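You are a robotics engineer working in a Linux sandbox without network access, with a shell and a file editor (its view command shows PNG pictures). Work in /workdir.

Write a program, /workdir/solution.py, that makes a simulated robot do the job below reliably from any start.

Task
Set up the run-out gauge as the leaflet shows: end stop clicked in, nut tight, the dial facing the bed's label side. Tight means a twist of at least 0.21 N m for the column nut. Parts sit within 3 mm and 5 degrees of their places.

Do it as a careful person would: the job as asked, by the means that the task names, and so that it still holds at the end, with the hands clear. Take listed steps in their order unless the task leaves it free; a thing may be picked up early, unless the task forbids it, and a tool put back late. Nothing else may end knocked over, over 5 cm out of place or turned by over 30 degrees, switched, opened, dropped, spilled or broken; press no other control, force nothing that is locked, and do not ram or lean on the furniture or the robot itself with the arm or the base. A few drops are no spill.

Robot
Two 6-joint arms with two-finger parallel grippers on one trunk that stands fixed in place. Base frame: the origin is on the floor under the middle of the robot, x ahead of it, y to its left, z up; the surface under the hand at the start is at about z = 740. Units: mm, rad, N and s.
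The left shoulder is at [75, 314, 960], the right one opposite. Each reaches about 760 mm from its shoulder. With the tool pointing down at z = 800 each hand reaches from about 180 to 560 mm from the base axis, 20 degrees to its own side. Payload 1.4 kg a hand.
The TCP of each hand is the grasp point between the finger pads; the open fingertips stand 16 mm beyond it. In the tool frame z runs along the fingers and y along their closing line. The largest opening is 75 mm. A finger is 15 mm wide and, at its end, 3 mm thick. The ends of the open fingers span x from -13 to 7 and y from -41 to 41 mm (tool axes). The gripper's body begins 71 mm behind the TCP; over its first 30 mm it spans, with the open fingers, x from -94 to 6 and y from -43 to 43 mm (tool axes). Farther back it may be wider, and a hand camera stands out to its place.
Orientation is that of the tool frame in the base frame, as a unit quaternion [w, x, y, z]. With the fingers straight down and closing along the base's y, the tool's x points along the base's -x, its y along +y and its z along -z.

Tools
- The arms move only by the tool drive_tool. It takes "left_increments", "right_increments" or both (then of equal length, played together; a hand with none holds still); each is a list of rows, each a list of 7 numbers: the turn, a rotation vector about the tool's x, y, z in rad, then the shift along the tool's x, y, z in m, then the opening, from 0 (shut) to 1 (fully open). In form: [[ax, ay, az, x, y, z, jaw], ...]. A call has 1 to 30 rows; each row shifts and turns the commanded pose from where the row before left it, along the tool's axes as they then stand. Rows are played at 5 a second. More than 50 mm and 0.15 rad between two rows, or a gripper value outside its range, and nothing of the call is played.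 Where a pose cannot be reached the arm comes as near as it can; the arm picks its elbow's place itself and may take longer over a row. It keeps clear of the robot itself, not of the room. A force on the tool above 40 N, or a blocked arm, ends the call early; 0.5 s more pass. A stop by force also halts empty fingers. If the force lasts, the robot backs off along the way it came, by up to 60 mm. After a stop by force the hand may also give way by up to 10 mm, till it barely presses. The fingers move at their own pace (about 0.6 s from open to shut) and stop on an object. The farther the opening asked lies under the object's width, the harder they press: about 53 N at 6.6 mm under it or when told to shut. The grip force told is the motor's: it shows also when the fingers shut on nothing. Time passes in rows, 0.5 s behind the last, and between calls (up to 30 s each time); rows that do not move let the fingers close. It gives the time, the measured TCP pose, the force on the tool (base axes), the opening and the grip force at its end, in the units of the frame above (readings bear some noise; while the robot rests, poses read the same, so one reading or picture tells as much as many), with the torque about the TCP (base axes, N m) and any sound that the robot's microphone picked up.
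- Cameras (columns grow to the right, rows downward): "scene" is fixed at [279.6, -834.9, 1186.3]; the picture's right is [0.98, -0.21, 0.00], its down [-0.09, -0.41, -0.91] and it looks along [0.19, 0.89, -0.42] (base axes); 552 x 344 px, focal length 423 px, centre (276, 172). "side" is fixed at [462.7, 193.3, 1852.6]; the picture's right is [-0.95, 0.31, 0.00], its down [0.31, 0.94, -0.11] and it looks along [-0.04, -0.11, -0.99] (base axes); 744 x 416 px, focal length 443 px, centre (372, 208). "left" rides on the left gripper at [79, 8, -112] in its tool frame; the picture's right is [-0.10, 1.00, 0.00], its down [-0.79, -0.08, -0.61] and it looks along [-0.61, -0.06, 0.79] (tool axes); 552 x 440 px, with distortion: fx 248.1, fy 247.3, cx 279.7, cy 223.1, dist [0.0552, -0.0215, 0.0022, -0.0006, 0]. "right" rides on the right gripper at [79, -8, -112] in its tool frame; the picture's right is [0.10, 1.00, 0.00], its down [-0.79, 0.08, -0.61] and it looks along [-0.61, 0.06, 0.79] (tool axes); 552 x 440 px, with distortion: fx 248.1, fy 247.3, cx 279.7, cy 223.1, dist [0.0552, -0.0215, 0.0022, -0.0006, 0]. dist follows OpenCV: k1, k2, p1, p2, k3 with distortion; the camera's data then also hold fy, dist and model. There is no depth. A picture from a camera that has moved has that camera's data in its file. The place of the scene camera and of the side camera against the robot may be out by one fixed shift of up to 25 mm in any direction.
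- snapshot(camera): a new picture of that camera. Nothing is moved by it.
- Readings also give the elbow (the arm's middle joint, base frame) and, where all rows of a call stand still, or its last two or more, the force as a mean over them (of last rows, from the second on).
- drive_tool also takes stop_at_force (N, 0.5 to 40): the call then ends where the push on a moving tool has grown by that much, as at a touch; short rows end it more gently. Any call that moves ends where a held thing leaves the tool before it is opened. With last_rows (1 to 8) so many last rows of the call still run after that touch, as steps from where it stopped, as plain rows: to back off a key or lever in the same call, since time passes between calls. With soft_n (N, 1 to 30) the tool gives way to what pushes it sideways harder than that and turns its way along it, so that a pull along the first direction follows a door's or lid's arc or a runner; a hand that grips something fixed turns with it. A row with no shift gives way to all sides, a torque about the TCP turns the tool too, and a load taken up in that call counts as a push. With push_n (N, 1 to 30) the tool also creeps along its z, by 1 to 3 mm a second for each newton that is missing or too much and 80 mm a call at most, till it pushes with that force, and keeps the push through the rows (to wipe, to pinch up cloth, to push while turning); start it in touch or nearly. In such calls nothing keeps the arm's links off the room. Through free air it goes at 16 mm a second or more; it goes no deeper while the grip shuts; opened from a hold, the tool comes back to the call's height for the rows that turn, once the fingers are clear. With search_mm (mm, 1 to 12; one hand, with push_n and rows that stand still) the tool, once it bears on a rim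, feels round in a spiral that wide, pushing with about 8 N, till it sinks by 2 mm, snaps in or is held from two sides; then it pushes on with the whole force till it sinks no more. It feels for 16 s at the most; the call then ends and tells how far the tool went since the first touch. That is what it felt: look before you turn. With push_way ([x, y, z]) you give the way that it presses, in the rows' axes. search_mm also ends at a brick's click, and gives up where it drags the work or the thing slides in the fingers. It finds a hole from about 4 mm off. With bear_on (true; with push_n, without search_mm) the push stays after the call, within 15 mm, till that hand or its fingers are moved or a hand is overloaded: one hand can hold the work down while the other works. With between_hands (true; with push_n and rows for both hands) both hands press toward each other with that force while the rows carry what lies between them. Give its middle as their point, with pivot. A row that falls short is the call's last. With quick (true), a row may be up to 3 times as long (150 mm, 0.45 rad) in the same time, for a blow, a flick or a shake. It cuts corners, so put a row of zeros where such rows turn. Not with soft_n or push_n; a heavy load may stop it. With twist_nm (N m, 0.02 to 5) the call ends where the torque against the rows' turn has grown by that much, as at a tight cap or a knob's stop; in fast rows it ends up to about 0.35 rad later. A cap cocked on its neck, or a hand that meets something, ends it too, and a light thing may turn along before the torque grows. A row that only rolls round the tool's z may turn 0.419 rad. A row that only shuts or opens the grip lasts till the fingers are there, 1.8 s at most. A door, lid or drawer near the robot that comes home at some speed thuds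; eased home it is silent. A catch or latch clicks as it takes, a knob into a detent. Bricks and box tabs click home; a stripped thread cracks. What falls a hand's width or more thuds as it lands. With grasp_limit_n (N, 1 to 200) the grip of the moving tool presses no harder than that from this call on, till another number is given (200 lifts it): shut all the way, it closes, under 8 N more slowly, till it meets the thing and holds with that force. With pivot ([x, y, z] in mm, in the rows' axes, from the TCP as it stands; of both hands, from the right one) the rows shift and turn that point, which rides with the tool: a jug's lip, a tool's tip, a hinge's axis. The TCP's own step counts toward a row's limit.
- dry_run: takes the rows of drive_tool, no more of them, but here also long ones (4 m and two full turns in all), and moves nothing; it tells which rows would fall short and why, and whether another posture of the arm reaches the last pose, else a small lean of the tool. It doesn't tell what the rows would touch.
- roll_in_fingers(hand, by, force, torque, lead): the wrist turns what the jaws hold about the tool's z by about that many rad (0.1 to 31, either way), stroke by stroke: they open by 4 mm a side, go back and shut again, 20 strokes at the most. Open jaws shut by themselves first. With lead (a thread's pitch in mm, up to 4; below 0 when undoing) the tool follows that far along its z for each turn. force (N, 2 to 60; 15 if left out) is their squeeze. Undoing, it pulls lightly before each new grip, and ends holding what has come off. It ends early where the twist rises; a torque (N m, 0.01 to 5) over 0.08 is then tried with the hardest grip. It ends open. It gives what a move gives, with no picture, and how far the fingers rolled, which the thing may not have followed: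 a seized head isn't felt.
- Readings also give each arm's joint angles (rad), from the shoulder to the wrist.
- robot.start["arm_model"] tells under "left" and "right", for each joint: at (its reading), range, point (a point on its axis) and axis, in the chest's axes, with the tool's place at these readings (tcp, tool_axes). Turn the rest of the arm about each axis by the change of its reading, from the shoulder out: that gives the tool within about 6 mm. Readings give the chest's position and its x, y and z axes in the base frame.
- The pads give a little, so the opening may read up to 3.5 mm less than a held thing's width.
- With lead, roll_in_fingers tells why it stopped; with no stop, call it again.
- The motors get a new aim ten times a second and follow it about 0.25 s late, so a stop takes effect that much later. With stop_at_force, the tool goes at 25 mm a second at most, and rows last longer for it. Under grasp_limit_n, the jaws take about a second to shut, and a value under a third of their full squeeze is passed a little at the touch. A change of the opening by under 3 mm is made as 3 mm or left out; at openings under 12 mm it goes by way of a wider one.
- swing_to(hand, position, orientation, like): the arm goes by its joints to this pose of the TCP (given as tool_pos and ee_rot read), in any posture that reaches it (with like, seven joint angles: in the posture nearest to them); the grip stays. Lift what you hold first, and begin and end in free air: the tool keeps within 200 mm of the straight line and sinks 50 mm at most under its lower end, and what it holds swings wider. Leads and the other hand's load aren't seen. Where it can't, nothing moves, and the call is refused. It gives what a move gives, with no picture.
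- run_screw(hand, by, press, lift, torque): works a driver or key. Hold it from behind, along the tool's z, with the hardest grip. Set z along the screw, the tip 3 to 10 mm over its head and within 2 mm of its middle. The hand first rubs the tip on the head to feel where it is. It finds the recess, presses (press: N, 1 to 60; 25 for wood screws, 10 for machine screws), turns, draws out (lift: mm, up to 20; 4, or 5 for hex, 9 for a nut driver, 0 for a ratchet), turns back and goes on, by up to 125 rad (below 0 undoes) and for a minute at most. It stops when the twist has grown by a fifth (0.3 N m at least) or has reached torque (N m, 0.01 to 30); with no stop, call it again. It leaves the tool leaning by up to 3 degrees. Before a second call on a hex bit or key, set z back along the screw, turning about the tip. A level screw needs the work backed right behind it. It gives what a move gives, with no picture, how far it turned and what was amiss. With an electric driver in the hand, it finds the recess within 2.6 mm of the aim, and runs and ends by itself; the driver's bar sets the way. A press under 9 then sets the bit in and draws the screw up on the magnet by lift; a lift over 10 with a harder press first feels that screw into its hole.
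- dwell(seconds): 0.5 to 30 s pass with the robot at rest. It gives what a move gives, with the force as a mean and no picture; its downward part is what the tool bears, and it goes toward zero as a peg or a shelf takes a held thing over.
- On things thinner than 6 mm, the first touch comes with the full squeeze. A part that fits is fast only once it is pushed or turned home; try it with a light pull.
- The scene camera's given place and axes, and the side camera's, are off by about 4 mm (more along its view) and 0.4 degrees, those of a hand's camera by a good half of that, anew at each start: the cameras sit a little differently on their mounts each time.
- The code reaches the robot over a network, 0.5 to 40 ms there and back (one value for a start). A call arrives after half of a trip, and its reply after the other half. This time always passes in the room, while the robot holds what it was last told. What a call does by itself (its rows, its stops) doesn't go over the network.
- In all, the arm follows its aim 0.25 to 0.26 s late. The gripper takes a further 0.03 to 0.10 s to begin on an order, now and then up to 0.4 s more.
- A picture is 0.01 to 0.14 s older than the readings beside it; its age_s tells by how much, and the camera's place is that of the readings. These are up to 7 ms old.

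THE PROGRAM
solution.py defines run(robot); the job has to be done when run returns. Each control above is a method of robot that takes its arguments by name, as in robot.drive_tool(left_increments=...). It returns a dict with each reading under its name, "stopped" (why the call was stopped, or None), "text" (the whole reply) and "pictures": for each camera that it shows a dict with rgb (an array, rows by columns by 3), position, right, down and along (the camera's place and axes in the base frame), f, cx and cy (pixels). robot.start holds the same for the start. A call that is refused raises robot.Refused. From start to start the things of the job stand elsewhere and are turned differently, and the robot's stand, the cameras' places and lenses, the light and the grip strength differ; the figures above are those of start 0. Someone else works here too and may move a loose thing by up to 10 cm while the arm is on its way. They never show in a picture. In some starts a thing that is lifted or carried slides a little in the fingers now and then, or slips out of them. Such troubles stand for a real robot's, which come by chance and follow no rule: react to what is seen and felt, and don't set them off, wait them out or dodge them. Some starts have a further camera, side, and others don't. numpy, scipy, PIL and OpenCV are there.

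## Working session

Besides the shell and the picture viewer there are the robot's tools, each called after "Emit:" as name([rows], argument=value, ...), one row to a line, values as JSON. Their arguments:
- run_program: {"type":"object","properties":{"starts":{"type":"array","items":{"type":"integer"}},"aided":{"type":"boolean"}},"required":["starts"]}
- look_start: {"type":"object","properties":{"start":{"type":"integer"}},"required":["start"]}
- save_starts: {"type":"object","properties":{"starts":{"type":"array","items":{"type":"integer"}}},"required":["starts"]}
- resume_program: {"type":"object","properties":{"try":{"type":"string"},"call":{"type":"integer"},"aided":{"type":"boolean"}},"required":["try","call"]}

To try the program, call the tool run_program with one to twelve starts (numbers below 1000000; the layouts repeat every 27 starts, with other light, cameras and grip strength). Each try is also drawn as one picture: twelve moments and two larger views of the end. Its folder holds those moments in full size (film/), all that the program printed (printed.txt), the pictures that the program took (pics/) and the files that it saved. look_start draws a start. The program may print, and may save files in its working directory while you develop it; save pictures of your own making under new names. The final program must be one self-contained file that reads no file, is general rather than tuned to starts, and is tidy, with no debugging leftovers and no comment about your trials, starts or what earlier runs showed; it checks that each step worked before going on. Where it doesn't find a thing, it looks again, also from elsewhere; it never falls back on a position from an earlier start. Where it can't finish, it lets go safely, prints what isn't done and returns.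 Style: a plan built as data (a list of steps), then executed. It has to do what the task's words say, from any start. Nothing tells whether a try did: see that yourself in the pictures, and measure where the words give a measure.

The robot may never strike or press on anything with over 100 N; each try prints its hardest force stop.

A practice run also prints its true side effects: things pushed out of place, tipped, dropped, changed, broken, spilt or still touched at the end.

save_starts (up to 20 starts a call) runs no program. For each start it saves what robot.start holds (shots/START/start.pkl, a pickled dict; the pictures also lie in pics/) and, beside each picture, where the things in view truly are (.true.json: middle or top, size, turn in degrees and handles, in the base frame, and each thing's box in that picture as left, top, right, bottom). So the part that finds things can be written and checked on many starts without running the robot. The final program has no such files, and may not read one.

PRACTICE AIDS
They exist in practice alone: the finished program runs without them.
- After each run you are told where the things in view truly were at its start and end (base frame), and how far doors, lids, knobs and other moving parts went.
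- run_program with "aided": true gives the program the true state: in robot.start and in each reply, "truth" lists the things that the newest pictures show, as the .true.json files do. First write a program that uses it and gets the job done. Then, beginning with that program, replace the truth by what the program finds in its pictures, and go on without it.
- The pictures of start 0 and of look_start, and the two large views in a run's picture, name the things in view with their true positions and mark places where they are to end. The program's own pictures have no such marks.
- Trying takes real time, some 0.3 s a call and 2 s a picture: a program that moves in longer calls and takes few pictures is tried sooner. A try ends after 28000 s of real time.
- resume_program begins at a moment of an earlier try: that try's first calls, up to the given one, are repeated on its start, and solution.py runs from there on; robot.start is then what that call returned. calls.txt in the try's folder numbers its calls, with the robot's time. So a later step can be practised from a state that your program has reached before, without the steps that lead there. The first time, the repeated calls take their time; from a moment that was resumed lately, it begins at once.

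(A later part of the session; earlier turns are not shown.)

```bash
cd /workdir && cat src/a_geom.py src/b_shape.py
```

```text
"""Sets up the run-out gauge: stands, rollers, end stop, column, bar, dial arm, nut and dial.

Every part has a solid model.  The hand cameras fit these models to the edges in their pictures, and
one Kalman filter holds the parts' poses together with the errors of both arms.  A planner picks the
hand and the grip for each part, with a set-down or a hand-over where one grip will not do.
Lengths are in mm, angles in rad, poses are 4 x 4 matrices.
"""
from contextlib import suppress
from dataclasses import dataclass, field
from functools import lru_cache
from itertools import islice, product

import cv2
import numpy as np
from scipy.spatial import ConvexHull
from scipy.spatial.transform import Rotation

DEG = np.pi / 180
X, Y, Z = np.eye(3)
HERE = np.eye(4)
TABLE = 740.


class Trouble(Exception):
    """A step did not go as it should."""


# ---------------------------------------------------------------------------------------------- poses

def unit(v):
    return v / np.linalg.norm(v, axis=-1, keepdims=True)


def skew(v):
    return np.array([[0, -v[2], v[1]], [v[2], 0, -v[0]], [-v[1], v[0], 0.]])


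def pose(R=np.eye(3), p=(0, 0, 0)):
    R, p = np.asarray(R, float), np.asarray(p, float)
    M = np.zeros(np.broadcast_shapes(R.shape[:-2], p.shape[:-1]) + (4, 4))
    M[..., :3, :3], M[..., :3, 3], M[..., 3, 3] = R, p, 1
    return M


def shift(x=0, y=0, z=0):
    return pose(p=np.stack(np.broadcast_arrays(x, y, z), -1))


def turn(axis, angle):
    K, a = skew(axis), np.asarray(angle, float)[..., None, None]
    return pose(np.eye(3) + np.sin(a) * K + (1 - np.cos(a)) * (K @ K))


def spins(axis, count):
    return turn(axis, np.arange(count) * 2 * np.pi / count)


def combine(*sets):
    """All products of one pose from each set."""
    M = HERE[None]
    for N in sets:
        M = (M[:, None] @ np.reshape(N, (-1, 4, 4))).reshape(-1, 4, 4)
    return M


def apply(M, points):
    return points @ np.swapaxes(M[..., :3, :3], -1, -2) + M[..., None, :3, 3]


def inverse(M):
    R = np.swapaxes(M[..., :3, :3], -1, -2)
    return pose(R, -(R @ M[..., :3, 3:])[..., 0])


def from_vector(x):
    """The pose with shift x[:3] and rotation vector x[3:]."""
    return pose(cv2.Rodrigues(np.array(x[3:], float))[0], x[:3])


def to_vector(M):
    return np.r_[M[:3, 3], Rotation.from_matrix(M[:3, :3]).as_rotvec()]


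def adjoint(M):
    R = M[:3, :3]
    return np.block([[R, skew(M[:3, 3]) @ R], [np.zeros((3, 3)), R]])


def apart(A, B):
    """Distance and angle between two poses."""
    x = to_vector(inverse(A) @ B)
    return np.linalg.norm(x[:3]), np.linalg.norm(x[3:])


def between(A, B, count):
    """Poses on the straight way from A (left out) to B."""
    x = to_vector(inverse(A) @ B)
    return np.array([A @ from_vector(x * k / count) for k in range(1, count + 1)])


def spread(*sd):
    """Covariance of a pose from deviations in mm (three) and degrees (three)."""
    return np.diag((np.array(sd) * [1, 1, 1, DEG, DEG, DEG]) ** 2)


# ----------------------------------------------------------------------------------------- kinematics

DOWN = turn(Y, np.pi)
WRIST = np.array([-44, 0, -166.3, 1])
UPPER_ARM, FOREARM, FOREARM_BEND = 264, np.hypot(245, 60), np.arctan2(60, 245)
JOINT_LOW = np.array([-2.58, -1.53, 0.52, -1.53, 0.04, -2.05])
JOINT_HIGH = np.array([3.01, 2.05, 3.05, 1.53, 3.10, 2.05])


def link_frames(side, q):
    """Frames of the six links and of the tool, from the arm's foot; side is 1 (right) or -1 (left)."""
    q = np.moveaxis(q, -1, 0)
    steps = [turn(Z, side * q[0]), shift(20) @ turn(Y, q[1]), shift(z=UPPER_ARM) @ turn(Y, q[2] - np.pi / 2),
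             shift(245, 0, 60) @ turn(Y, q[3] - np.pi / 2), shift(z=-74) @ turn(X, side * (np.pi / 2 - q[4])),
             turn(Z, -side * q[5]), shift(WRIST[0], 0, WRIST[2]) @ DOWN]
    frames = steps[:1]
    for step in steps[1:]:
        frames.append(frames[-1] @ step)
    return frames


def solve_joints(side, tool):
    """Joint angles for tool poses given from the arm's foot; out of reach the arm is stretched."""
    w = tool @ WRIST
    heading = np.arctan2(w[..., 1], w[..., 0])
    E = turn(Z, -heading) @ tool @ DOWN
    pitch = np.arctan2(E[..., 0, 2], E[..., 2, 2])
    r, z = np.hypot(w[..., 0], w[..., 1]) - 20 + 74 * np.sin(pitch), w[..., 2] + 74 * np.cos(pitch)
    bend = np.arccos(np.clip((r * r + z * z - UPPER_ARM ** 2 - FOREARM ** 2) / (2 * UPPER_ARM * FOREARM), -1, 1))
    shoulder = np.arctan2(r, z) - np.arctan2(FOREARM * np.sin(bend), UPPER_ARM + FOREARM * np.cos(bend))
    elbow = bend + FOREARM_BEND
    return np.stack([side * heading, shoulder, elbow, pitch - shoulder - elbow + np.pi,
                     np.pi / 2 + side * np.arcsin(np.clip(E[..., 1, 2], -1, 1)),
                     -side * np.arctan2(E[..., 1, 0], E[..., 1, 1])], -1)


def joint_axes(side, frames):
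    """The joints' axes as twists, one a column."""
    axes = [side * frames[0][:3, 2], *(F[:3, 1] for F in frames[1:4]), -side * frames[4][:3, 0],
            -side * frames[5][:3, 2]]
    return np.vstack([np.cross([F[:3, 3] for F in frames[:6]], axes).T, np.transpose(axes)])


LINK_MASSES = ((1, 1.3, (0, 0, 132)), (2, 1., (125, 0, 55)), (3, .45, (0, 0, -55)), (4, .4, (0, 0, -35)),
               (6, .7, (-40, 0, -90)))


def gravity_torques(side, q):
    frames = link_frames(side, q)
    axes, torques = joint_axes(side, frames), np.zeros(6)
    for link, mass, centre in LINK_MASSES:
        weight, at = -Z * mass * 9.81, (frames[link] @ [*centre, 1])[:3]
        torques[:link + 1] += (np.r_[weight, np.cross(at, weight)] @ axes)[:link + 1] / 1000
    return torques


# --------------------------------------------------------------------------------------------- shapes

def outline(width, length, radius, step):
    """Points and outward normals round a rectangle with round corners."""
    points, normals = [], []
    for quarter in range(4):
        a, b = ((width, length), (length, width))[quarter % 2]
        R = turn(Z, quarter * np.pi / 2)[:3, :3]
        count = int((b - 2 * radius) / step + .4)
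        for t in (np.arange(count) + .5) / max(count, 1) - .5:
            points.append(R @ [a / 2, t * (b - 2 * radius), 0])
            normals.append(R[:, 0])
        count = int(2 * radius / step + .6)
        for t in (np.arange(count) + .5) / max(count, 1) * np.pi / 2:
            normals.append(R @ [np.cos(t), np.sin(t), 0])
            points.append(normals[-1] * radius + R @ [a / 2 - radius, b / 2 - radius, 0])
    return np.array(points), np.array(normals)


class Shape:
    """A union of convex solids, with sample points on the edges that a camera can see."""

    def __init__(self, step=1.5):
        self.step, self.solids, self.corners = step, [], []
        self.edges = np.zeros((0, 10))   # point, normals of its two faces, 1 for a drawn line
        self.rounds = np.zeros((0, 13))  # point on an axis, the axis, radius, the quarter that is round

    def _edge(self, M, points, first, second, drawn=False):
        normals = [np.broadcast_to(n, points.shape) @ M[:3, :3].T for n in (first, second)]
        self.edges = np.r_[self.edges, np.c_[apply(M, points), *normals, np.full(len(points), drawn)]]

    def hull(self, points):
        planes = ConvexHull(points).equations
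        self.solids.append(planes[np.unique(planes.round(3), axis=0, return_index=True)[1]])
        self.corners.append(np.array(points, float))
        return self

    def block(self, width, length, z0, z1, radius=0, x=0, y=0, frame=HERE, foot=True):
        M = frame @ shift(x, y)
        points, normals = outline(width, length, radius, self.step)
        self._edge(M, points + z1 * Z, normals, Z)
        if foot:
            self._edge(M, points + z0 * Z, normals, -Z)
        count, ring = max(1, int((z1 - z0) / self.step + .4)), []
        heights = (z0 + (np.arange(count) + .5) / count * (z1 - z0))[:, None] * Z
        for i, j in product((1, -1), repeat=2):
            corner = np.array([i * (width / 2 - radius), j * (length / 2 - radius), 0])
            if radius:
                row = np.r_[M[:3, 2], radius, i * M[:3, 0], j * M[:3, 1]]
                self.rounds = np.r_[self.rounds, np.c_[apply(M, corner + heights), np.tile(row, (count, 1))]]
            else:
                self._edge(M, corner + heights, i * X, j * Y)
            ring += [corner + radius * np.array([i * np.cos(a), j * np.sin(a), 0])
                     for a in np.linspace(0, np.pi / 2, 3 + int(radius / 5))]
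        return self.hull(apply(M, np.r_[ring + z0 * Z, ring + z1 * Z]))

    def rod(self, diameter, z0, z1, **where):
        return self.block(diameter, diameter, z0, z1, diameter / 2, **where)

    def mark(self, width, length, z, radius=0, x=0, y=0, frame=HERE):
        """The rim of a hole or a label on a face that looks along z."""
        points, normals = outline(width, length, radius, self.step * .75)
        self._edge(frame @ shift(x, y), points + z * Z, -normals, Z, True)
        return self

    def wire(self, points, facing):
        """An outline seen from the given side."""
        for a, b in zip(np.array(points), np.array(points[1:])):
            count = int(np.linalg.norm(b - a) / self.step) + 1
            along = a + (b - a) * (np.arange(count)[:, None] + .5) / count
            side = unit(np.cross(b - a, facing))
            self._edge(HERE, along, side, np.cross(side, unit(b - a)), True)
        return self

    def done(self):
        """Packs the solids and drops the edges that lie inside a face or inside the body."""
        most = max(map(len, self.solids))
        self.planes = np.array([np.resize(solid, (most, 4)) for solid in self.solids], 'f4')
        corners = np.vstack(self.corners)
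        self.low, self.high = corners.min(0), corners.max(0)
        self.centre, self.radius = (self.low + self.high) / 2, np.linalg.norm(self.high - self.low) / 2
        points, first, second = self.edges[:, :3], self.edges[:, 3:6], self.edges[:, 6:9]
        a, b, both = (self.gap(points + .7 * (i * first + j * second)) < 0 for i, j in ((1, -1), (-1, 1), (1, 1)))
        self.edges = self.edges[(self.edges[:, 9] > 0) | ((a != b) == both)]
        return self

    def _heights(self, points):
        """Heights of the points over all planes: solids by planes by points."""
        return self.planes[..., :3] @ points.T.astype('f4') + self.planes[..., 3:]

    def gap(self, points):
        """A lower bound on the points' distance from the shape; negative inside."""
        return self._heights(points).max(1).min(0)

    def hides(self, eye, points, grow):
        """Whether the shape, grown a little, stands between the eye and the points."""
        a, b = self._heights(eye[None]) - grow, self._heights(points) - grow
        t = a / np.where(np.abs(a - b) < 1e-6, 1e-6, a - b)
        enter, leave = np.where(a >= b, t, 0).max(1), np.where(a < b, t, 1).min(1)
        return (np.maximum(enter, 0) < np.minimum(leave, 1)).any(0)

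    def contour(self, eye):
        """Points and tangents of the edges and outlines that face the eye."""
        e, r = self.edges, self.rounds
        sight = unit(eye - e[:, :3])
        first, second = (e[:, 3:6] * sight).sum(1), (e[:, 6:9] * sight).sum(1)
        faces = np.where(e[:, 9] > 0, second > .12, np.maximum(first, second) > .03)
        points, tangents = [e[faces, :3]], [np.cross(e[faces, 3:6], e[faces, 6:9])]
        axis, radius = r[:, 3:6], r[:, 6:7]
        sight = eye - r[:, :3]
        sight -= (sight * axis).sum(1, keepdims=True) * axis
        far = np.maximum(np.linalg.norm(sight, axis=1, keepdims=True), radius * 1.01)
        for sign in (1, -1):
            n = (radius * sight + sign * np.sqrt(far ** 2 - radius ** 2) * np.cross(axis, sight)) / far ** 2
            on = ((n * r[:, 7:10]).sum(1) >= 0) & ((n * r[:, 10:13]).sum(1) > 0)
            points.append((r[:, :3] + radius * n)[on])
            tangents.append(axis[on])
        return np.vstack(points), np.vstack(tangents)

    @lru_cache(None)
    def skin(self, step):
        """Points spread over the surface, the corners among them."""
        points = list(self.corners)
        for corners in self.corners:
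            for triangle in corners[ConvexHull(corners).simplices]:
                n = int(2 * np.ptp(triangle, axis=0).max() / step) + 1
                i, j = np.nonzero(np.add.outer(np.arange(n + 1), np.arange(n + 1)) <= n)
                points.append(np.c_[i, j, n - i - j] @ triangle / n)
        points = np.vstack(points)
        points = points[self.gap(points) > -.1]
        return points[np.unique(np.round(points / step), axis=0, return_index=True)[1]]


# ---------------------------------------------------------------------------------------- the gripper

PAD = np.array([-.5, 0, 9])   # the point of the finger pads that is set on a part
TIP = np.array([1.5, 0, 16])  # the middle of the shut fingers' end
FULL_OPENING = 75.
FINGER_SLICES = ((16, -4, 0, 2.8), (6, -14.8, .3, 4.5), (-10, -27.6, .8, 7.4), (-26, -41, 1.3, 15),
                 (-34, -62, 1.5, 26), (-38, -94, 1.6, 34), (-54, -94, 2, 34))   # z, far x, inner y, outer y


def finger_shape(side):
    shape = Shape(1.5)
    slices = [[(x, side * y, z) for x in (far, 7) for y in (inner, outer)] for z, far, inner, outer in FINGER_SLICES]
    for upper, lower in zip(slices, slices[1:]):
        shape.hull(upper + lower)
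    outer = ((3.1, 14), (5.6, 0), (6.85, -8), (9.5, -16), (19.6, -40))
    inner = ((-5.9, 14), (-14.75, 6), (-21.6, -2), (-40, -26))
    shape.wire([(7, side * y, z) for y, z in outer], X)
    shape.wire([(x, side * (16 - z) * .03, z) for x, z in inner], -side * Y)
    return shape.wire([(5, 0, 16), (-2, 0, 16)], -side * Y).done()


def box(*sides):
    return list(product(*sides))


FINGERS = {side: finger_shape(side) for side in (1, -1)}
PALM = Shape(9).hull(box((-95, 7), (-50, 50), (-78, -52))).rod(58, -200, -78, x=-44).done()
CAMERA = Shape().block(25, 42, -21, 0, frame=shift(79, 0, -112) @ turn(Y, -37.5 * DEG)).hull(
    box((-16, 80), (-12, 12), (-126, -110))).done()
LINKS = {1: Shape().hull(box((-38, 38), (-42, 42), (-35, 300))).done(),
         2: Shape().hull(box((-35, 35), (-38, 38), (-35, 35)) + box((30, 280), (-36, 36), (28, 95))).done(),
         3: Shape().hull(box((-45, 62), (-36, 36), (-105, 0))).done()}
TRUNK = Shape().hull(box((-250, 125), (-420, 420), (0, 945))).done()


def opening_for(width):
    return min(width + 16, FULL_OPENING)


@lru_cache(None)
def hand_balls(opening):
    """The hand as balls (x, y, z, radius) in the tool frame; they grow away from the fingertips."""
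    parts = [PALM.skin(20), CAMERA.skin(12)]
    for side, finger in FINGERS.items():
        fine, coarse = finger.skin(5), finger.skin(13)
        parts.append(np.r_[fine[fine[:, 2] > -2], coarse[coarse[:, 2] <= -2]] + side * opening / 2 * Y)
    points = np.vstack(parts)
    return np.c_[points, np.clip(-.1 * points[:, 2], 0, 4)]


# ------------------------------------------------------------------------------------------ the parts

FLIP = spins(Y, 2)
ALONG_X = turn(Y, np.pi / 2)
BED_TOP, SOCKET_TOP, STOP_X, BAR_Y = 18, 46, -128.5, -22


def notched_walls(shape, length, notches, floor):
    """Two walls with notches for the rollers' axles."""
    ends = [-length / 2] + [y + side * 4.4 for y in notches for side in (-1, 1)] + [length / 2]
    for x in (-10.4, 10.4):
        shape.block(6.1, length, 9, floor, x=x)
        for a, b in zip(ends[::2], ends[1::2]):
            shape.block(6.1, b - a, floor - 1, 41, x=x, y=(a + b) / 2)
    return shape


def bed_shape():
    shape = Shape(2.5).block(290, 124, 1, BED_TOP - .4, 5.3)
    shape.step = 1.5
    shape.block(34, 34, BED_TOP - 1, SOCKET_TOP - .6, 3.3, y=36, foot=False).mark(14.1, 14.1, SOCKET_TOP - .6, y=36)
    for x, y in product((-75, 75), (-19, 19)):
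        shape.rod(7.9, BED_TOP - 1, 27.5, x=x, y=BAR_Y + y, foot=False)
    shape.mark(10.1, 10.1, BED_TOP - .4, 5.05, x=STOP_X, y=BAR_Y)
    return shape.mark(56.5, 13.3, BED_TOP - .4, y=-51.7)


def stand_shape():
    shape = notched_walls(Shape().block(26.9, 57.2, .5, 15.3), 57.2, (-16.5, 16.5), 31)
    return shape.mark(8, 8, 15.3, 4, y=-19).mark(8, 8, 15.3, 4, y=19)


def rest_shape():
    shape = Shape(2).block(156.5, 44, 1, 5.5, 2.8)
    for x in (-68, 68):
        shape.block(12, 42, 4, 20, x=x).block(12, 16.4, 19, 26, x=x, y=-12.8).block(12, 16.4, 19, 26, x=x, y=12.8)
    return shape


def dial_shape():
    case = shift(z=34) @ turn(X, np.pi / 2)
    shape = Shape().rod(55.6, -8.5, 8.5, frame=case).mark(51, 51, 8.5, 25.5, frame=case)
    return shape.rod(15, 0, 8).rod(8, -21.5, 1).rod(4.2, -38, -20)


@dataclass
class Grip:
    """A way to take a part: where the pads go, the axis they close along, and how poor a hold it is."""
    centres: list
    axis: np.ndarray
    width: float
    cost: float = 0


@dataclass(eq=False)
class Kind:
    """A kind of thing: its model, its colours, and the ways it can be gripped and can lie."""
    name: str
    shape: Shape
    colours: tuple
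    grips: tuple = ()
    symmetry: np.ndarray = field(default_factory=lambda: HERE[None])
    stands: tuple = (HERE,)   # orientations in which it may be set down on the table
    falls: tuple = ()         # further orientations in which it may come to lie
    marks: tuple = ()         # colours, each with points where it shows
    twins: tuple = ()         # turns after which it looks nearly the same
    telltale: tuple = ()      # two corners of the box in which those looks differ

    def __post_init__(self):
        self.shape.done()
        self.stands, self.falls = ([self.resting(M) for M in poses] for poses in (self.stands, self.falls))
        tools, self.widths, self.costs = np.zeros((0, 4, 4)), np.zeros(0), np.zeros(0)
        for grip in self.grips:
            across = unit(np.cross(grip.axis, Z if abs(grip.axis[2]) < .9 else Y))
            frame = pose(np.c_[across, grip.axis, np.cross(across, grip.axis)])
            for tool in combine(pose(p=grip.centres), frame, spins(Z, 2), spins(Y, 48), pose(p=-PAD)):
                if not (np.abs(self.symmetry[:, None] @ tool - tools).max((2, 3)) < .01).any():
                    tools = np.r_[tools, [tool]]
                    self.widths, self.costs = np.r_[self.widths, grip.width], np.r_[self.costs, grip.cost]
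        usable = np.array([self.shape.gap(apply(tool, hand_balls(opening_for(width))[:, :3])).min() > 2.5
                           and self.shape.gap(apply(tool, hand_balls(width)[:, :3])).min() > -.8
                           for tool, width in zip(tools, self.widths)], bool)
        self.tools, self.widths, self.costs = tools[usable], self.widths[usable], self.costs[usable]

    def distance(self, A, B):
        """How far the corners of the part's box lie apart at two poses, symmetry allowed for."""
        corners = np.array(box(*zip(self.shape.low, self.shape.high)))
        return np.linalg.norm(apply(A @ self.symmetry, corners) - apply(B, corners), axis=-1).max(-1).min()

    def resting(self, M):
        """The orientation M, lowered on to the table."""
        low = apply(M, np.vstack(self.shape.corners))[:, 2].min()
        return shift(z=TABLE - (0 if 0 <= low <= 1 else low)) @ M


def heights(*zs):
    return [(0, 0, z) for z in zs]


BED = Kind('bed', bed_shape(), ('teal',), marks=(('white', box(range(-26, 27, 4), (-56, -47.5), [18.5])),))
RACK = Kind('roller rack', notched_walls(Shape(2).block(60, 184, 1, 11.7, 4.7), 176, (-69, -23, 23, 69), 31),
            ('cream',), symmetry=spins(Z, 2))
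REST = Kind('bar rest', rest_shape(), ('cream',), symmetry=spins(Z, 2))
HOLDER = Kind('holder', Shape(2.5).block(168, 56, 1, 41.6, 4.6).mark(7.3, 7.3, 41.6, 3.65, x=54.4), ('cream',),
              marks=(('brass', box([-62], [0], range(50, 96, 5))),))
STAND = Kind('roller stand', stand_shape(), ('blue',),
             (Grip(heights(21), X, 27), Grip(heights(12), Y, 58, 1.5)), spins(Z, 2),
             falls=(ALONG_X, turn(X, np.pi / 2), turn(X, np.pi)))
ROLLER = Kind('roller', Shape().rod(32, -7, 7).rod(7.8, -20, 20), ('steel',),
              (Grip(heights(0), Z, 40), Grip([(13, 0, 0)], Z, 14, 1), Grip(heights(0), X, 32, 1)),
              combine(FLIP, spins(Z, 36)), (), (ALONG_X, turn(Y, 47 * DEG)))
STOP = Kind('end stop', Shape().rod(14.7, 0, 57.7).rod(9.6, -12, 1), ('brass',),
            (Grip(heights(30, 48), X, 15), Grip(heights(14), X, 15, .3)), spins(Z, 24), (), (ALONG_X,))
COLUMN = Kind('column', Shape().block(18.8, 18.8, 0, 48.3).block(13.4, 13.4, -27, 1).block(11.9, 11.9, 47, 60)
              .rod(6.5, 59, 79), ('dark',), (Grip(heights(14, 34), X, 19),), spins(Z, 4), (), (ALONG_X,))
BAR = Kind('test bar', Shape(2.5).rod(9, -120, 120), ('steel',),
           (Grip(heights(0), X, 9), Grip(heights(32), X, 9, .5)), combine(FLIP, spins(Z, 24)), (), (ALONG_X,))
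DIAL_ARM = Kind('dial arm', Shape().block(26, 86, .7, 13.7, 5.5).mark(12.1, 12.1, 13.7, y=29)
                .mark(8, 8, 13.7, 4, y=-29), ('orange',),
                (Grip([(0, 0, 12)], X, 26), Grip([(0, -24, 12), (0, 24, 12)], X, 26, .7)),
                twins=spins(Z, 2), telltale=((-8, -37, 0), (8, 37, 15)))
NUT = Kind('column nut', Shape().rod(27.8, .7, 13.8).mark(8.4, 8.4, 13.8, 4.2), ('brass',),
           (Grip(heights(12), X, 28),), spins(Z, 24))
DIAL = Kind('dial', dial_shape(), ('white', 'dark'),
            (Grip([(0, -3, 34), (0, 3, 34)], X, 55),
             *(Grip([(0, -3, 34), (0, 3, 34)], turn(Y, a * DEG)[:3, 0], 55, .4) for a in (-60, -40, -20, 20, 40, 60)),
             Grip([(0, 0, 34), (-12, 0, 42), (12, 0, 42)], Y, 18, .4)),
            stands=(turn(X, np.pi / 2), turn(X, -np.pi / 2)),
            twins=combine(shift(z=34), spins(Y, 36), shift(z=-34)), telltale=((-8, -8, -40), (8, 8, 6)),
            marks=(('white', box((-9, 0, 9), [-9.5], (25, 34, 43))), ('dark', box((-9, 0, 9), [9.5], (25, 34, 43)))))
```

```bash
cd /workdir && cat src/c_vision.py src/d_cell.py
```

```text
# --------------------------------------------------------------------------------------------- vision

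COLOURS = {   # bounds on brightness, red over green and blue over green, as logarithms against the table
    'teal': ((-1.3, -.05), (-.7, -.1), (-.2, .12)),
    'blue': ((-2., .4), (-2., -.15), (.22, 2.)),
    'orange': ((-1.5, .5), (.5, 2.), (-3., -.3)),
    'brass': ((-1., .7), (.08, .5), (-3., -.42)),
    'cream': ((-.3, 1.), (-.02, .2), (-.4, -.075)),
    'white': ((.22, 2.), (-.1, .2), (-.25, .1)),
    'dark': ((-4., -.5), (-.12, .3), (-.3, .25)),
    'steel': ((-.6, 1.), (.035, .25), (-.25, .05)),
}


class View:
    """A picture and its lens."""

    def __init__(self, picture):
        self.image = picture['rgb'].astype('f4')
        self.f = np.array([picture['f'], picture.get('fy', picture['f'])])
        self.centre = np.array([picture['cx'], picture['cy']])
        self.lens = np.array(picture.get('dist', np.zeros(5)), float)
        self.size = np.array(self.image.shape[1::-1])
        self._fields = None

    def project(self, points):
        p = np.clip(points[..., :2] / np.maximum(points[..., 2:], 5), -1.6, 1.6)
        x, y, k = p[..., 0], p[..., 1], self.lens
        r = x * x + y * y
        scale = 1 + r * (k[0] + r * k[1])
        return np.stack([x * scale + 2 * k[2] * x * y + k[3] * (r + 2 * x * x),
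                         y * scale + k[2] * (r + 2 * y * y) + 2 * k[3] * x * y], -1) * self.f + self.centre

    def shows(self, points):
        pixels = self.project(points)
        return (points[..., 2] > 20) & ((pixels > 3) & (pixels < self.size - 4)).all(-1)

    def motion(self, M, points):
        """How the pixels of a body's points move with its pose M: points by 2 by 6."""
        Q = apply(M, points)
        J = np.stack([self.project(Q + .05 * d) - self.project(Q - .05 * d) for d in M[:3, :3].T], -1) * 10
        return np.concatenate([J, np.cross(points[:, None], J)], -1)

    def normals(self, M, points, tangents):
        """Pixels of edge points, the edges' normals there, and their pixels per mm."""
        pixels = self.project(apply(M, points))
        along = self.project(apply(M, points + .1 * tangents)) - pixels
        length = np.maximum(np.linalg.norm(along, axis=1), 1e-9)
        return pixels, along[:, ::-1] * [1, -1] / length[:, None], length * 10

    @staticmethod
    def read(image, pixels, method=cv2.INTER_LINEAR):
        return cv2.remap(image, pixels.astype('f4'), None, method, borderMode=cv2.BORDER_REPLICATE)

    def nearest_edges(self, pixels, normals, reach, sigma):
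        """Offsets along the normals to the likeliest colour steps, and how clear each step is."""
        t, along = np.arange(-reach - 2, reach + 2.1, .5), normals[:, ::-1] * [-1, 1]
        line = pixels[:, None] + normals[:, None] * t[:, None]
        profile = sum(self.read(self.image, line + k * along[:, None], cv2.INTER_CUBIC) for k in (-1.5, -.5, .5, 1.5))
        step = (profile[:, 3:-1] - profile[:, 1:-3]) / 8 + (profile[:, 4:] - profile[:, :-4]) / 16
        grey = step.mean(-1)
        step = np.sqrt(grey ** 2 + 1.5 * ((step - grey[..., None]) ** 2).sum(-1))
        a, b, c = step[:, :-2], step[:, 1:-1], step[:, 2:]
        offsets = t[3:-3] + np.clip(.25 * (a - c) / np.minimum(a - 2 * b + c, -1e-6), -.5, .5)
        b = np.where((b >= a) & (b > c) & (b > 2), b, 0)
        best = np.arange(len(b)), (b / (b + 12) * np.exp(-.5 * (offsets / max(1.5 * sigma, 1)) ** 2)).argmax(1)
        return offsets[best], b[best] ** 2 / (b[best] ** 2 + 4 ** 2)

    def edge_field(self, blur):
        """Thin edges as vectors of twice their angle, blurred."""
        if self._fields is None:
            image = cv2.GaussianBlur(self.image, (0, 0), .7)
            grey = image.mean(-1, keepdims=True)
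            image = np.dstack([grey, 1.2 * (image - grey)])
            gx, gy = cv2.Sobel(image, -1, 1, 0) / 8, cv2.Sobel(image, -1, 0, 1) / 8
            field = np.dstack([(gx * gx - gy * gy).sum(-1), 2 * (gx * gy).sum(-1)])
            power = np.linalg.norm(field, axis=-1) + 1e-6
            ridge = np.maximum(np.sqrt(power) - cv2.GaussianBlur(np.sqrt(power), (0, 0), 2), 0) ** 2
            field *= (ridge / (ridge + 4) / power)[..., None]
            self._fields = {s: cv2.GaussianBlur(field, (0, 0), s) * float(np.hypot(1, s)) for s in (.7, 1.5, 3)}
        return self._fields[blur]

    def coloured(self, names, table):
        """1 where the picture has one of the named colours, given the table's colour."""
        r, g, b = np.moveaxis(np.log((cv2.GaussianBlur(self.image, (0, 0), .8) + 4) / (table + 4)), -1, 0)
        tones = np.dstack([g, r - g, b - g])
        bounds = [np.transpose(COLOURS[name]) for name in names]
        return np.any([((tones > low) & (tones < high)).all(-1) for low, high in bounds], 0).astype('f4')

    def erase(self, mask, shape, M):
        """Clears a shape's silhouette in a mask."""
        for corners in shape.corners:
            Q = apply(M, corners)
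            if Q[:, 2].min() > 20:
                cv2.fillConvexPoly(mask, cv2.convexHull(self.project(Q).round().astype('i4')), 0)


def unhidden(points, blockers):
    """Which points (camera frame) no blocker hides; a blocker is a shape, its pose and a margin."""
    free, rays = np.ones(len(points), bool), unit(points)
    for shape, M, grow in blockers:
        centre = M[:3, :3] @ shape.centre + M[:3, 3]
        ahead = rays @ centre
        near = np.flatnonzero(free & (centre @ centre - np.maximum(ahead, 0) ** 2 < (shape.radius + 5) ** 2))
        if len(near):
            back = inverse(M)
            free[near] = ~shape.hides(back[:3, 3], apply(back, points[near]), grow)
    return free


def visible_edges(view, shape, M, blockers, rng):
    """Edge points and tangents that the view should show, their weights, and their share of all."""
    eye = inverse(M)[:3, 3]
    points, tangents = shape.contour(eye)
    scale = view.normals(M, points, tangents)[2]
    weights = np.minimum(scale * shape.step / 1.5, 1) * (scale * np.linalg.norm(eye - points, axis=1) > .25 * view.f[0])
    keep = np.flatnonzero(rng.random(len(points)) < weights * min(1, 700 / (weights.sum() + 1)))
    keep = keep[~shape.hides(eye, points[keep], -.35)]
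    Q = apply(M, points[keep])
    shown = view.shows(Q) & unhidden(Q, blockers)
    return points[keep[shown]], tangents[keep[shown]], shown.sum() / max(len(keep), 1)


def search(view, M, points, tangents, cov, rng):
    """The change of pose, drawn from cov, that best lays the edge points on the picture's edges."""
    some = rng.permutation(len(points))[:200]
    pixels, n, _ = view.normals(M, points[some], tangents[some])
    wanted = np.c_[n[:, 0] ** 2 - n[:, 1] ** 2, 2 * n[:, 0] * n[:, 1]].astype('f4').ravel() / len(n)
    values, vectors = np.linalg.eigh(cov)
    modes = vectors * np.sqrt(np.maximum(values, 0))
    moves = (view.motion(M, points[some]) @ modes).reshape(-1, 6)
    _, sizes, order = np.linalg.svd(moves, full_matrices=False)
    sizes = sizes / np.sqrt(len(n)) + 1e-9
    moves, modes = (moves @ order.T).astype('f4'), modes @ order.T
    z = rng.standard_normal((int(np.clip(40 * np.prod(np.maximum(sizes, 1)), 200, 3000)), 6)) * 1.2 * (sizes > .4)
    z[0] = 0
    for blur, jitter, keep in ((3, 0, 30), (3, 2, 25), (1.5, 1.5, 20), (1.5, 1, 15), (.7, .7, 10), (.7, .4, 1)):
        if jitter:
            z = np.r_[z, np.repeat(z, 12, 0) + rng.standard_normal((12 * len(z), 6)) * np.minimum(jitter / sizes, .5)]
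        found = view.read(view.edge_field(blur), (z.astype('f4') @ moves.T).reshape(len(z), -1, 2) + pixels.astype('f4'))
        z = z[np.argsort(.004 * (z * z).sum(1) - found.reshape(len(z), -1) @ wanted)[:keep]]
    return modes @ z[0]


@dataclass
class Fit:
    """A pose in the camera's frame, with the curvature and the slope of the evidence for it."""
    pose: np.ndarray
    weight: np.ndarray
    pull: np.ndarray
    found: float   # share of the expected edges that were found, in the worst direction
    shown: float   # share of the edges that nothing hides
    points: np.ndarray
    trust: np.ndarray

    def evidence(self, low, high):
        """How much the edges within a box speak for this pose."""
        return (self.trust - .15)[((self.points > low) & (self.points < high)).all(1)].sum()


def fit(view, shape, prior, cov, blockers, rng):
    """Fits a shape near a prior pose to the view; None if too little of it is in sight."""
    M = prior
    points, tangents, shown = visible_edges(view, shape, M, blockers, rng)
    if len(points) >= 20:
        J = view.motion(M, points)
        if np.einsum('nij,jk,nik->n', J, cov, J).mean() > .8:
            M = M @ from_vector(search(view, M, points, tangents, cov, rng))
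            points, tangents, shown = visible_edges(view, shape, M, blockers, rng)
    if len(points) < 20:
        return None
    for reach, sigma in ((3, 1.3), (2.5, 1.), (2, .8), (2, .7), (2, .7)):
        pixels, normals, _ = view.normals(M, points, tangents)
        offsets, clear = view.nearest_edges(pixels, normals, reach, sigma)
        trust = clear / (1 + (offsets / sigma) ** 2) ** 2
        J = np.einsum('ni,nij->nj', normals, view.motion(M, points))
        w = trust / (.3 ** 2 * (1 + trust.sum() / 40))
        weight, pull, gone = J.T @ (J * w[:, None]), J.T @ (w * offsets), to_vector(inverse(prior) @ M)
        step = np.linalg.solve(np.eye(6) + cov @ weight, cov @ (pull + weight @ gone)) - gone
        M, pull = M @ from_vector(step), pull - weight @ step
    floor, trust = 4 * np.eye(2), clear / (1 + offsets ** 4)
    found = np.linalg.solve(normals.T @ normals + floor, normals.T @ (normals * trust[:, None]) + floor * trust.mean())
    return Fit(M, weight, pull, np.linalg.eigvals(found).real.min(), shown, points, trust)


# ------------------------------------------------------------------------------- what is known, and how well

class Filter:
    """A Kalman filter over the errors of its members: arms, cameras and things."""

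    def __init__(self):
        self.members, self.cov = [], np.zeros((0, 0))

    def join(self, member, cov):
        size = len(self.cov)
        self.cov = np.pad(self.cov, (0, len(cov)))
        self.cov[size:, size:] = cov
        self.members.append(member)
        return slice(size, len(self.cov))

    def link(self, frame, base):
        """The pose of a frame in a base frame (None for the room), and how it moves with the errors."""
        motion = frame.motion() - (base.motion() if base else 0)
        return (inverse(base.pose) if base else HERE) @ frame.pose, adjoint(inverse(frame.pose)) @ motion

    def doubt(self, frame, base):
        A = self.link(frame, base)[1]
        return A @ self.cov @ A.T

    def learn(self, frame, base, measured, weight, pull=np.zeros(6)):
        """Takes in evidence on the pose of a frame in a base frame."""
        total = np.zeros(len(self.cov))
        for _ in range(3):
            M, A = self.link(frame, base)
            PA = self.cov @ A.T
            gain = PA @ np.linalg.inv(np.eye(6) + weight @ A @ PA)
            step = gain @ (pull + weight @ (to_vector(inverse(M) @ measured) + A @ total)) - total
            total += step
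            for member in self.members:
                member.correct(step[member.slot])
            if np.abs(A @ step * [1, 1, 1, 200, 200, 200]).max() < 1:
                break
        self.cov -= gain @ weight @ PA.T
        self.cov = (self.cov + self.cov.T) / 2


class Frame:
    """Something with an uncertain pose on a parent: a frame, an arm's tool, or None for the room."""

    def __init__(self, belief, parent, local, cov):
        self.belief, self.parent, self.local = belief, parent, local
        self.slot = belief.join(self, cov)

    @property
    def pose(self):
        return self.parent.pose @ self.local if self.parent else self.local

    def motion(self):
        J = self.parent.motion() if self.parent else np.zeros((6, len(self.belief.cov)))
        J[:, self.slot] += adjoint(self.pose)
        return J

    def correct(self, step):
        self.local = self.local @ from_vector(step)

    def loosen(self, cov):
        self.belief.cov[self.slot, self.slot] += cov

    def attach(self, parent):
        """Changes the parent and keeps the pose."""
        self.local, A = self.belief.link(self, parent)
        self.parent, cov = parent, self.belief.cov
        cov[self.slot] = A @ cov
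        cov[:, self.slot] = cov @ A.T

    def move(self, M):
        """Moves the frame by M, given in its own axes."""
        A, cov = adjoint(inverse(M)), self.belief.cov
        self.local = self.local @ M
        cov[self.slot] = A @ cov[self.slot]
        cov[:, self.slot] = cov[:, self.slot] @ A.T

    def put(self, parent, local, cov):
        """Forgets what was known of the pose."""
        self.parent, self.local = parent, local
        self.belief.cov[self.slot] = self.belief.cov[:, self.slot] = 0
        self.loosen(cov)


class Thing(Frame):
    def __init__(self, belief, kind, parent=None, local=HERE, cov=np.zeros((6, 6))):
        super().__init__(belief, parent, local, cov)
        self.kind, self.shape = kind, kind.shape
        self.lost, self.stored, self.fell, self.fitted = parent is None, parent is not None, False, False
        self.score, self.hints = 0, []   # its best fit so far, and places where it may have been glimpsed

    @property
    def known(self):
        return not self.lost and (not isinstance(self.parent, Thing) or self.parent.known)

    @property
    def middle(self):
        return (self.pose @ [*self.shape.centre, 1])[:3]

    @property
    def free(self):
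        return not (self.fitted or self.stored)

    @property
    def root(self):
        return self.parent.root if isinstance(self.parent, Thing) else self

    def lose(self, fell=False):
        self.hints = [(9, np.r_[self.middle[:2], TABLE])]
        self.put(None, self.pose, 0)
        self.lost, self.fell, self.fitted, self.stored, self.score = True, self.fell or fell, False, False, 0

    def lay(self, near, rest):
        """Sets the thing level on the table near a pose, the same way up as rest."""
        lean = near[:3, :3] @ rest[:3, :3].T
        level = pose(p=[*near[:2, 3], rest[2, 3]]) @ turn(Z, np.arctan2(lean[1, 0], lean[0, 0])) @ pose(rest[:3, :3])
        self.put(None, level, self.cov_in_room(0, 0, .15, .1, .1, 0, at=level))

    def slack(self):
        """The covariance of a small mishap: a slide in the fingers, a nudge, or a part that is not home."""
        if isinstance(self.parent, Arm):
            return self.parent.cov_of_held(4, .1, 4, .5, 10, .5)
        return self.cov_in_room(2, 2, 4, 4, 4, 5) if self.parent else self.cov_in_room(7, 7, 0, 0, 0, 6)

    def cov_in_room(self, *sd, at=None):
        """A covariance given along the room's axes, about the thing's middle, in the thing's frame."""
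        A = adjoint(pose((self.pose if at is None else at)[:3, :3].T, self.shape.centre))
        return A @ spread(*sd) @ A.T
< truncated lines 315-398 >
... np.clip(lead + 8 * (angles - last), -self.FRICTION, self.FRICTION), angles
            rows += self.rows_to(angles + lead)
        reply = self.play(rows, **options)
        if free and not reply['stopped']:
            self.aim, self.trials = self.aim + (self.angles + lead - self.aim) / self.trials, min(self.trials + 1, 14)
        return reply

    def rows_to(self, aim, step=45):
        """Rows that take the command on to the given joint angles."""
        distance, angle = apart(*link_frames(self.side, np.array([self.aim, aim]))[-1])
        tools = link_frames(self.side, np.linspace(self.aim, aim, int(max(distance / step, angle / .143)) + 2))[-1]
        self.aim = aim
        return [[*x[3:], *x[:3] / 1000] for x in map(to_vector, inverse(tools[:-1]) @ tools[1:])]

    def play(self, rows, **options):
        for first in range(0, len(rows), 30):
            chunk = [[*map(float, row), self.jaw] for row in rows[first:first + 30]]
            try:
                reply = self.cell.robot.drive_tool(**{f'{self.name}_increments': chunk}, **options)
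            except self.cell.robot.Refused as refusal:
                self.aim = self.angles
                raise Trouble(f'a move was refused ({refusal})') from refusal
            self.cell.sounds += str(reply.get('heard') or '')
            for arm in self.cell.arms:
                arm.read(reply)
            if reply['stopped']:
                self.aim = self.angles
                break
        for arm in self.cell.arms:
            if arm.held and arm.opening < arm.width - 5:
                thing, arm.held = arm.held, None
                thing.lose(fell=True)
                raise Trouble(f'the {thing.kind.name} has slipped out of the fingers')
        return reply

    def give(self, joints):
        """How far the joints give way to a newton from below on the fingertips."""
        frames = link_frames(self.side, joints)
        return np.r_[Z, np.cross((frames[-1] @ [*TIP, 1])[:3], Z)] @ joint_axes(self.side, frames) / self.STIFFNESS

    def press(self, force=0):
        """Bears down with the fingertips; with no force the arm relaxes where it is."""
        return self.play(self.rows_to(self.angles - force * self.give(self.angles), 9) + [np.zeros(6)])

    def cov_of_held(self, *sd):
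        """A covariance given along the tool's axes, about the pads, in the frame of the held thing."""
        A = adjoint(inverse(self.held.local) @ pose(p=PAD))
        return A @ spread(*sd) @ A.T

    def set_opening(self, opening, **options):
        self.jaw = float(np.clip(opening / FULL_OPENING, 0, 1))
        return self.play([np.zeros(6)] * 2, **options)


def hand_solids(tool, opening):
    fingers = [(finger, tool @ shift(y=side * opening / 2)) for side, finger in FINGERS.items()]
    return fingers + [(PALM, tool), (CAMERA, tool)]


ZONE = np.array([[140, -540], [800, 640]])    # the part of the table that the arms can reach
HIGH = 130                                    # the hands keep this high over the table till all is found
GONE, SEEN, FOUND, SURE = .33, .48, .57, .8   # shares of a thing's edges that a picture bears out


class Cell:
    """The robot, the things, and the pictures that tie them together."""

    def __init__(self, robot):
        self.robot, self.belief, self.rng = robot, Filter(), np.random.default_rng(0)
        self.arms, self.things, self.sounds = [], [], ''
        self.floor = HIGH
        self.occupied = np.zeros((0, 2))
        self.field = self.fence = ConvexHull(box((-100, 470), (-470, 560))).equations
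        for name, side in (('left', -1), ('right', 1)):
            self.arms.append(Arm(self, name, side))

    def add(self, kind, *where):
        self.things.append(Thing(self.belief, kind, *where))
        return self.things[-1]

    def fence_in(self):
        """Notes the patch of table that the things stand on; beyond it stands what is not part of the job."""
        corners = [apply(t.pose, np.vstack(t.shape.corners))[:, :2] for t in self.things if t.known]
        hull = ConvexHull(np.vstack([self.occupied, *corners]))
        self.occupied, self.field = hull.points[hull.vertices], hull.equations
        self.fence = ConvexHull(np.r_[self.occupied, box((-100, 230), (-470, 560))]).equations
        self.floor = 0

    def other(self, arm):
        return self.arms[arm is self.arms[0]]

    def blockers(self, camera, arm, but):
        """What may hide things from an arm's camera at the given pose."""
        solids = [(t.shape, t.pose, -.3) for t in self.things if t.known and t is not but]
        solids += [(shape, M, .8) for shape, M in hand_solids(camera @ inverse(arm.camera.local), arm.opening)[:3]]
        solids += [(shape, M, 1.5) for shape, M in self.other(arm).solids()]
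        back = inverse(camera)
        return [(shape, back @ M, grow) for shape, M, grow in solids]

    def snapshot(self, arm):
        return View(self.robot.snapshot(camera=arm.name)['pictures'][arm.name])

    def take_in(self, arm, frame, shape, result, offset=HERE):
        """Gives a fit to the filter, less the certainty that blur and shading do not allow."""
        eye = inverse(result.pose)[:3, 3]
        far = np.linalg.norm(eye - shape.centre)
        sight = (eye - shape.centre) / far
        blur = .05 + far / 1800
        floor = np.diag([blur ** 2] * 3 + [(.001 + blur / shape.radius) ** 2] * 3)
        floor[:3, :3] += np.outer(sight, sight) * (far * blur / shape.radius) ** 2
        if shape is BAR.shape:   # the width of a thin, shiny rod says little about how far its ends are
            dip = np.r_[0, 0, 0, np.cross(sight, Z) / 4]
            floor += np.outer(dip, dip) + np.pad(np.outer(sight, sight), (0, 3)) * (far / 8) ** 2
        A = adjoint(pose(p=shape.centre))
        soften = adjoint(inverse(offset)).T @ np.linalg.inv(np.eye(6) + result.weight @ A @ floor @ A.T)
        self.belief.learn(frame, arm.camera, result.pose @ inverse(offset),
                          soften @ result.weight @ adjoint(inverse(offset)), soften @ result.pull)

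    def check_mount(self, arm, view):
        """Fits the fingers' outlines, which tells how the camera sits on the hand."""
        for finger, offset in 2 * hand_solids(HERE, arm.opening)[:2] if arm.opening > 20 and not arm.held else ():
            A = adjoint(inverse(offset))
            result = fit(view, finger, inverse(arm.camera.local) @ offset,
                         A @ self.belief.doubt(arm, arm.camera) @ A.T, [], self.rng)
            if result and result.found > .6:
                self.take_in(arm, arm, finger, result, offset)

    def match(self, arm, view, thing, extra=0):
        """Fits a thing near its believed pose, or as much further off as extra allows."""
        M, A = self.belief.link(thing, arm.camera)
        cov = A @ self.belief.cov @ A.T + spread(.15, .15, .15, .15, .15, .15) + extra
        return fit(view, thing.shape, M, cov, self.blockers(arm.camera.pose, arm, thing), self.rng)

    def observe(self, arm, view=None, last=(), within=380):
        """Updates all things that an arm's camera shows well; returns the fits by thing."""
        view, fits, eye = view or self.snapshot(arm), {}, arm.camera.pose[:3, 3]
        far = {t: np.linalg.norm(t.middle - eye) for t in self.things if t.known}
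        for thing in sorted(far, key=lambda t: (t in last, far[t] / t.shape.radius)):
            if thing in last or far[thing] < min(within, 14 * thing.shape.radius) + thing.shape.radius:
                result = self.match(arm, view, thing)
                if result and thing in last and thing.free and result.found < SURE:
                    wider = self.match(arm, view, thing, thing.slack())
                    if wider and wider.found > max(result.found + .1, FOUND) and wider.shown > .7 * result.shown:
                        thing.loosen(thing.slack())
                        result = wider
                fits[thing] = result
                if result and result.found > SEEN and (result.shown > .3 or thing in last):
                    self.take_in(arm, thing, thing.shape, result)
                    thing.score = max(thing.score, result.found * (result.shown > .7))
        return fits

    def table_grid(self, arm, view, step, height=0):
        """Points over the table that the view shows, and their pixels."""
        x, y = np.meshgrid(*(np.arange(low, high, step) for low, high in ZONE.T))
        points = np.c_[x.ravel(), y.ravel(), np.full(x.size, TABLE + height)]
        Q = apply(inverse(arm.camera.pose), points)
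        shown = view.shows(Q) & (np.linalg.norm(Q, axis=1) < 620)
        return points[shown], Q[shown]

    def learn_table_colour(self, arm, view):
        """Takes the commonest colour where the table should be, if it is a grey."""
        points, Q = self.table_grid(arm, view, 14)
        Q = Q[(points[:, 0] > 280) & unhidden(Q, self.blockers(arm.camera.pose, arm, None))]
        if len(Q) > 100:
            colours = view.read(cv2.blur(view.image, (3, 3)), view.project(Q)[None])[0]
            tones = np.log(colours + 4) @ np.array([[0, 1, 0], [4, -4, 0], [0, -4, 4]]).T
            alike = np.abs(tones[:, None] - tones[::4]).max(-1) < .15
            arm.table_colour = np.median(colours[alike[:, alike.sum(0).argmax()]], 0)

    def guesses(self, arm, view, thing, mask):
        """Poses of a thing on the table whose outline best covers the mask, best first."""
        shape, back, found = thing.shape, inverse(arm.camera.pose), []
        inside = shape.skin(shape.radius / 3)
        inside = shape.centre + .9 * (inside[self.rng.permutation(len(inside))[:40]] - shape.centre)
        step = np.clip(shape.radius / 6, 3.5, 9)
        for rest in thing.kind.stands + (thing.kind.falls if thing.fell else []):
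            body = apply(rest, np.vstack(shape.corners))
            middle = (body.min(0) + body.max(0)) / 2
            spots, Q = self.table_grid(arm, view, step, middle[2] - TABLE)
            if not len(Q):
                continue
            near = cv2.blur(mask, (9, 9))[tuple(view.project(Q).astype(int).T[::-1])] > .15
            spots = self.rng.permutation(spots[near])[:1500]
            if not len(spots):
                continue
            ring = outline(*np.ptp(body, axis=0)[:2] + 14, 7, shape.radius / 5)[0] + [0, 0, TABLE - middle[2]]
            yaws = spins(Z, 36 if shape.radius > 40 else 24) @ pose(p=-middle) @ rest
            for yaw in yaws:
                marks = np.r_[apply(yaw, inside), apply(yaw @ inverse(rest) @ pose(p=middle), ring)]
                values = view.read(mask, view.project(apply(back, spots)[:, None] + marks @ back[:3, :3].T))
                scores = values[:, :len(inside)].mean(1) - .7 * values[:, len(inside):].mean(1)
                found += [(scores[k], pose(p=spots[k]) @ yaw) for k in np.argsort(-scores)[:12]]
        chosen = []
        for score, M in sorted(found, key=lambda entry: -entry[0]):
            if score < .3 or len(chosen) == 10:
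                break
            if all(thing.kind.distance(M, N) > .35 * shape.radius for _, N in chosen):
                chosen.append((score, M))
        return chosen, step

    def find(self, arm, view, thing):
        """Looks for a thing all over the table in one view; where it is known, only a better match counts."""
        kind, back, best = thing.kind, inverse(arm.camera.pose), (0, None, None)
        mask, others = view.coloured(kind.colours, arm.table_colour), self.blockers(arm.camera.pose, arm, None)
        for shape, M, _ in others:
            view.erase(mask, shape, M)
        guesses, step = self.guesses(arm, view, thing, mask)
        for score, M in guesses:
            if thing.known and np.linalg.norm(apply(M, kind.shape.centre[None]) - thing.middle) < kind.shape.radius:
                continue
            blockers = others + [(t.shape, back @ M @ t.local, -.3) for t in self.things if t.parent is thing]
            A = adjoint(inverse(M)) @ arm.camera.motion()
            cov = A @ self.belief.cov @ A.T + thing.cov_in_room(100, 100, .1, .1, .1, 6, at=M)
            J = view.motion(back @ M, kind.shape.centre[None])[0]
            cov -= cov @ J.T @ np.linalg.solve(J @ cov @ J.T + np.eye(2) * (.7 * step) ** 2, J @ cov)
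            result = fit(view, kind.shape, back @ M, cov, blockers, self.rng)
            if result:
                thing.hints.append((score + result.found, apply(M, kind.shape.centre[None])[0]))
                if result.shown > .55 and self.colours_agree(arm, view, kind, result.pose, blockers):
                    best = max(best, (result.found + .3 * score, M, result), key=lambda entry: entry[0])
        _, M, result = best
        if result and result.found > max(FOUND, (thing.score + .05) * thing.known):
            thing.lay(arm.camera.pose @ result.pose, M)
            thing.loosen(thing.cov_in_room(100, 100, 0, 0, 0, 30))
            thing.lost, thing.score, thing.hints = False, result.found, []
            self.take_in(arm, thing, thing.shape, result)
            self.tell_from_twins(arm, view, thing)

    def tell_from_twins(self, arm, view, thing):
        """Turns a thing on the table to whichever of its look-alike poses fits the view best."""
        M, blockers = inverse(arm.camera.pose) @ thing.pose, self.blockers(arm.camera.pose, arm, thing)
        cov = thing.cov_in_room(1, 1, .3, .3, .3, 5)
        fits = [fit(view, thing.shape, M @ twin, cov, blockers, self.rng) for twin in thing.kind.twins]
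        scores = [result.evidence(*thing.kind.telltale) if result else 0 for result in fits]
        if fits and max(scores) > 1.3 * max(scores[0], 0) + 1:
            thing.move(thing.kind.twins[np.argmax(scores)])
            thing.loosen(thing.cov_in_room(3, 3, 0, 0, 0, 10))
            self.take_in(arm, thing, thing.shape, fits[np.argmax(scores)])

    def scan(self, arm):
        """Takes a picture, updates what is known, and looks in it for what is lost."""
        view = self.snapshot(arm)
        self.check_mount(arm, view)
        self.observe(arm, view, within=520)
        self.learn_table_colour(arm, view)
        for thing in sorted(self.things, key=lambda t: not t.lost) if arm.table_colour is not None else ():
            if thing.lost or (thing.parent is None and thing.score < SURE):
                self.find(arm, view, thing)

    @staticmethod
    def colours_agree(arm, view, kind, M, blockers):
        """Whether the marks that tell a thing's ends or faces apart have their colours, and some are in sight."""
        votes, eye = [], inverse(M)[:3, 3]
        for colour, points in kind.marks:
            points = np.array(points, float)
            Q = apply(M, points)
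            Q = Q[view.shows(Q) & unhidden(Q, blockers) & ~kind.shape.hides(eye, points, 0)]
            if len(Q):
                votes.append(view.read(view.coloured([colour], arm.table_colour), view.project(Q)[None]).mean() > .3)
        return not kind.marks or (bool(votes) and all(votes))
```

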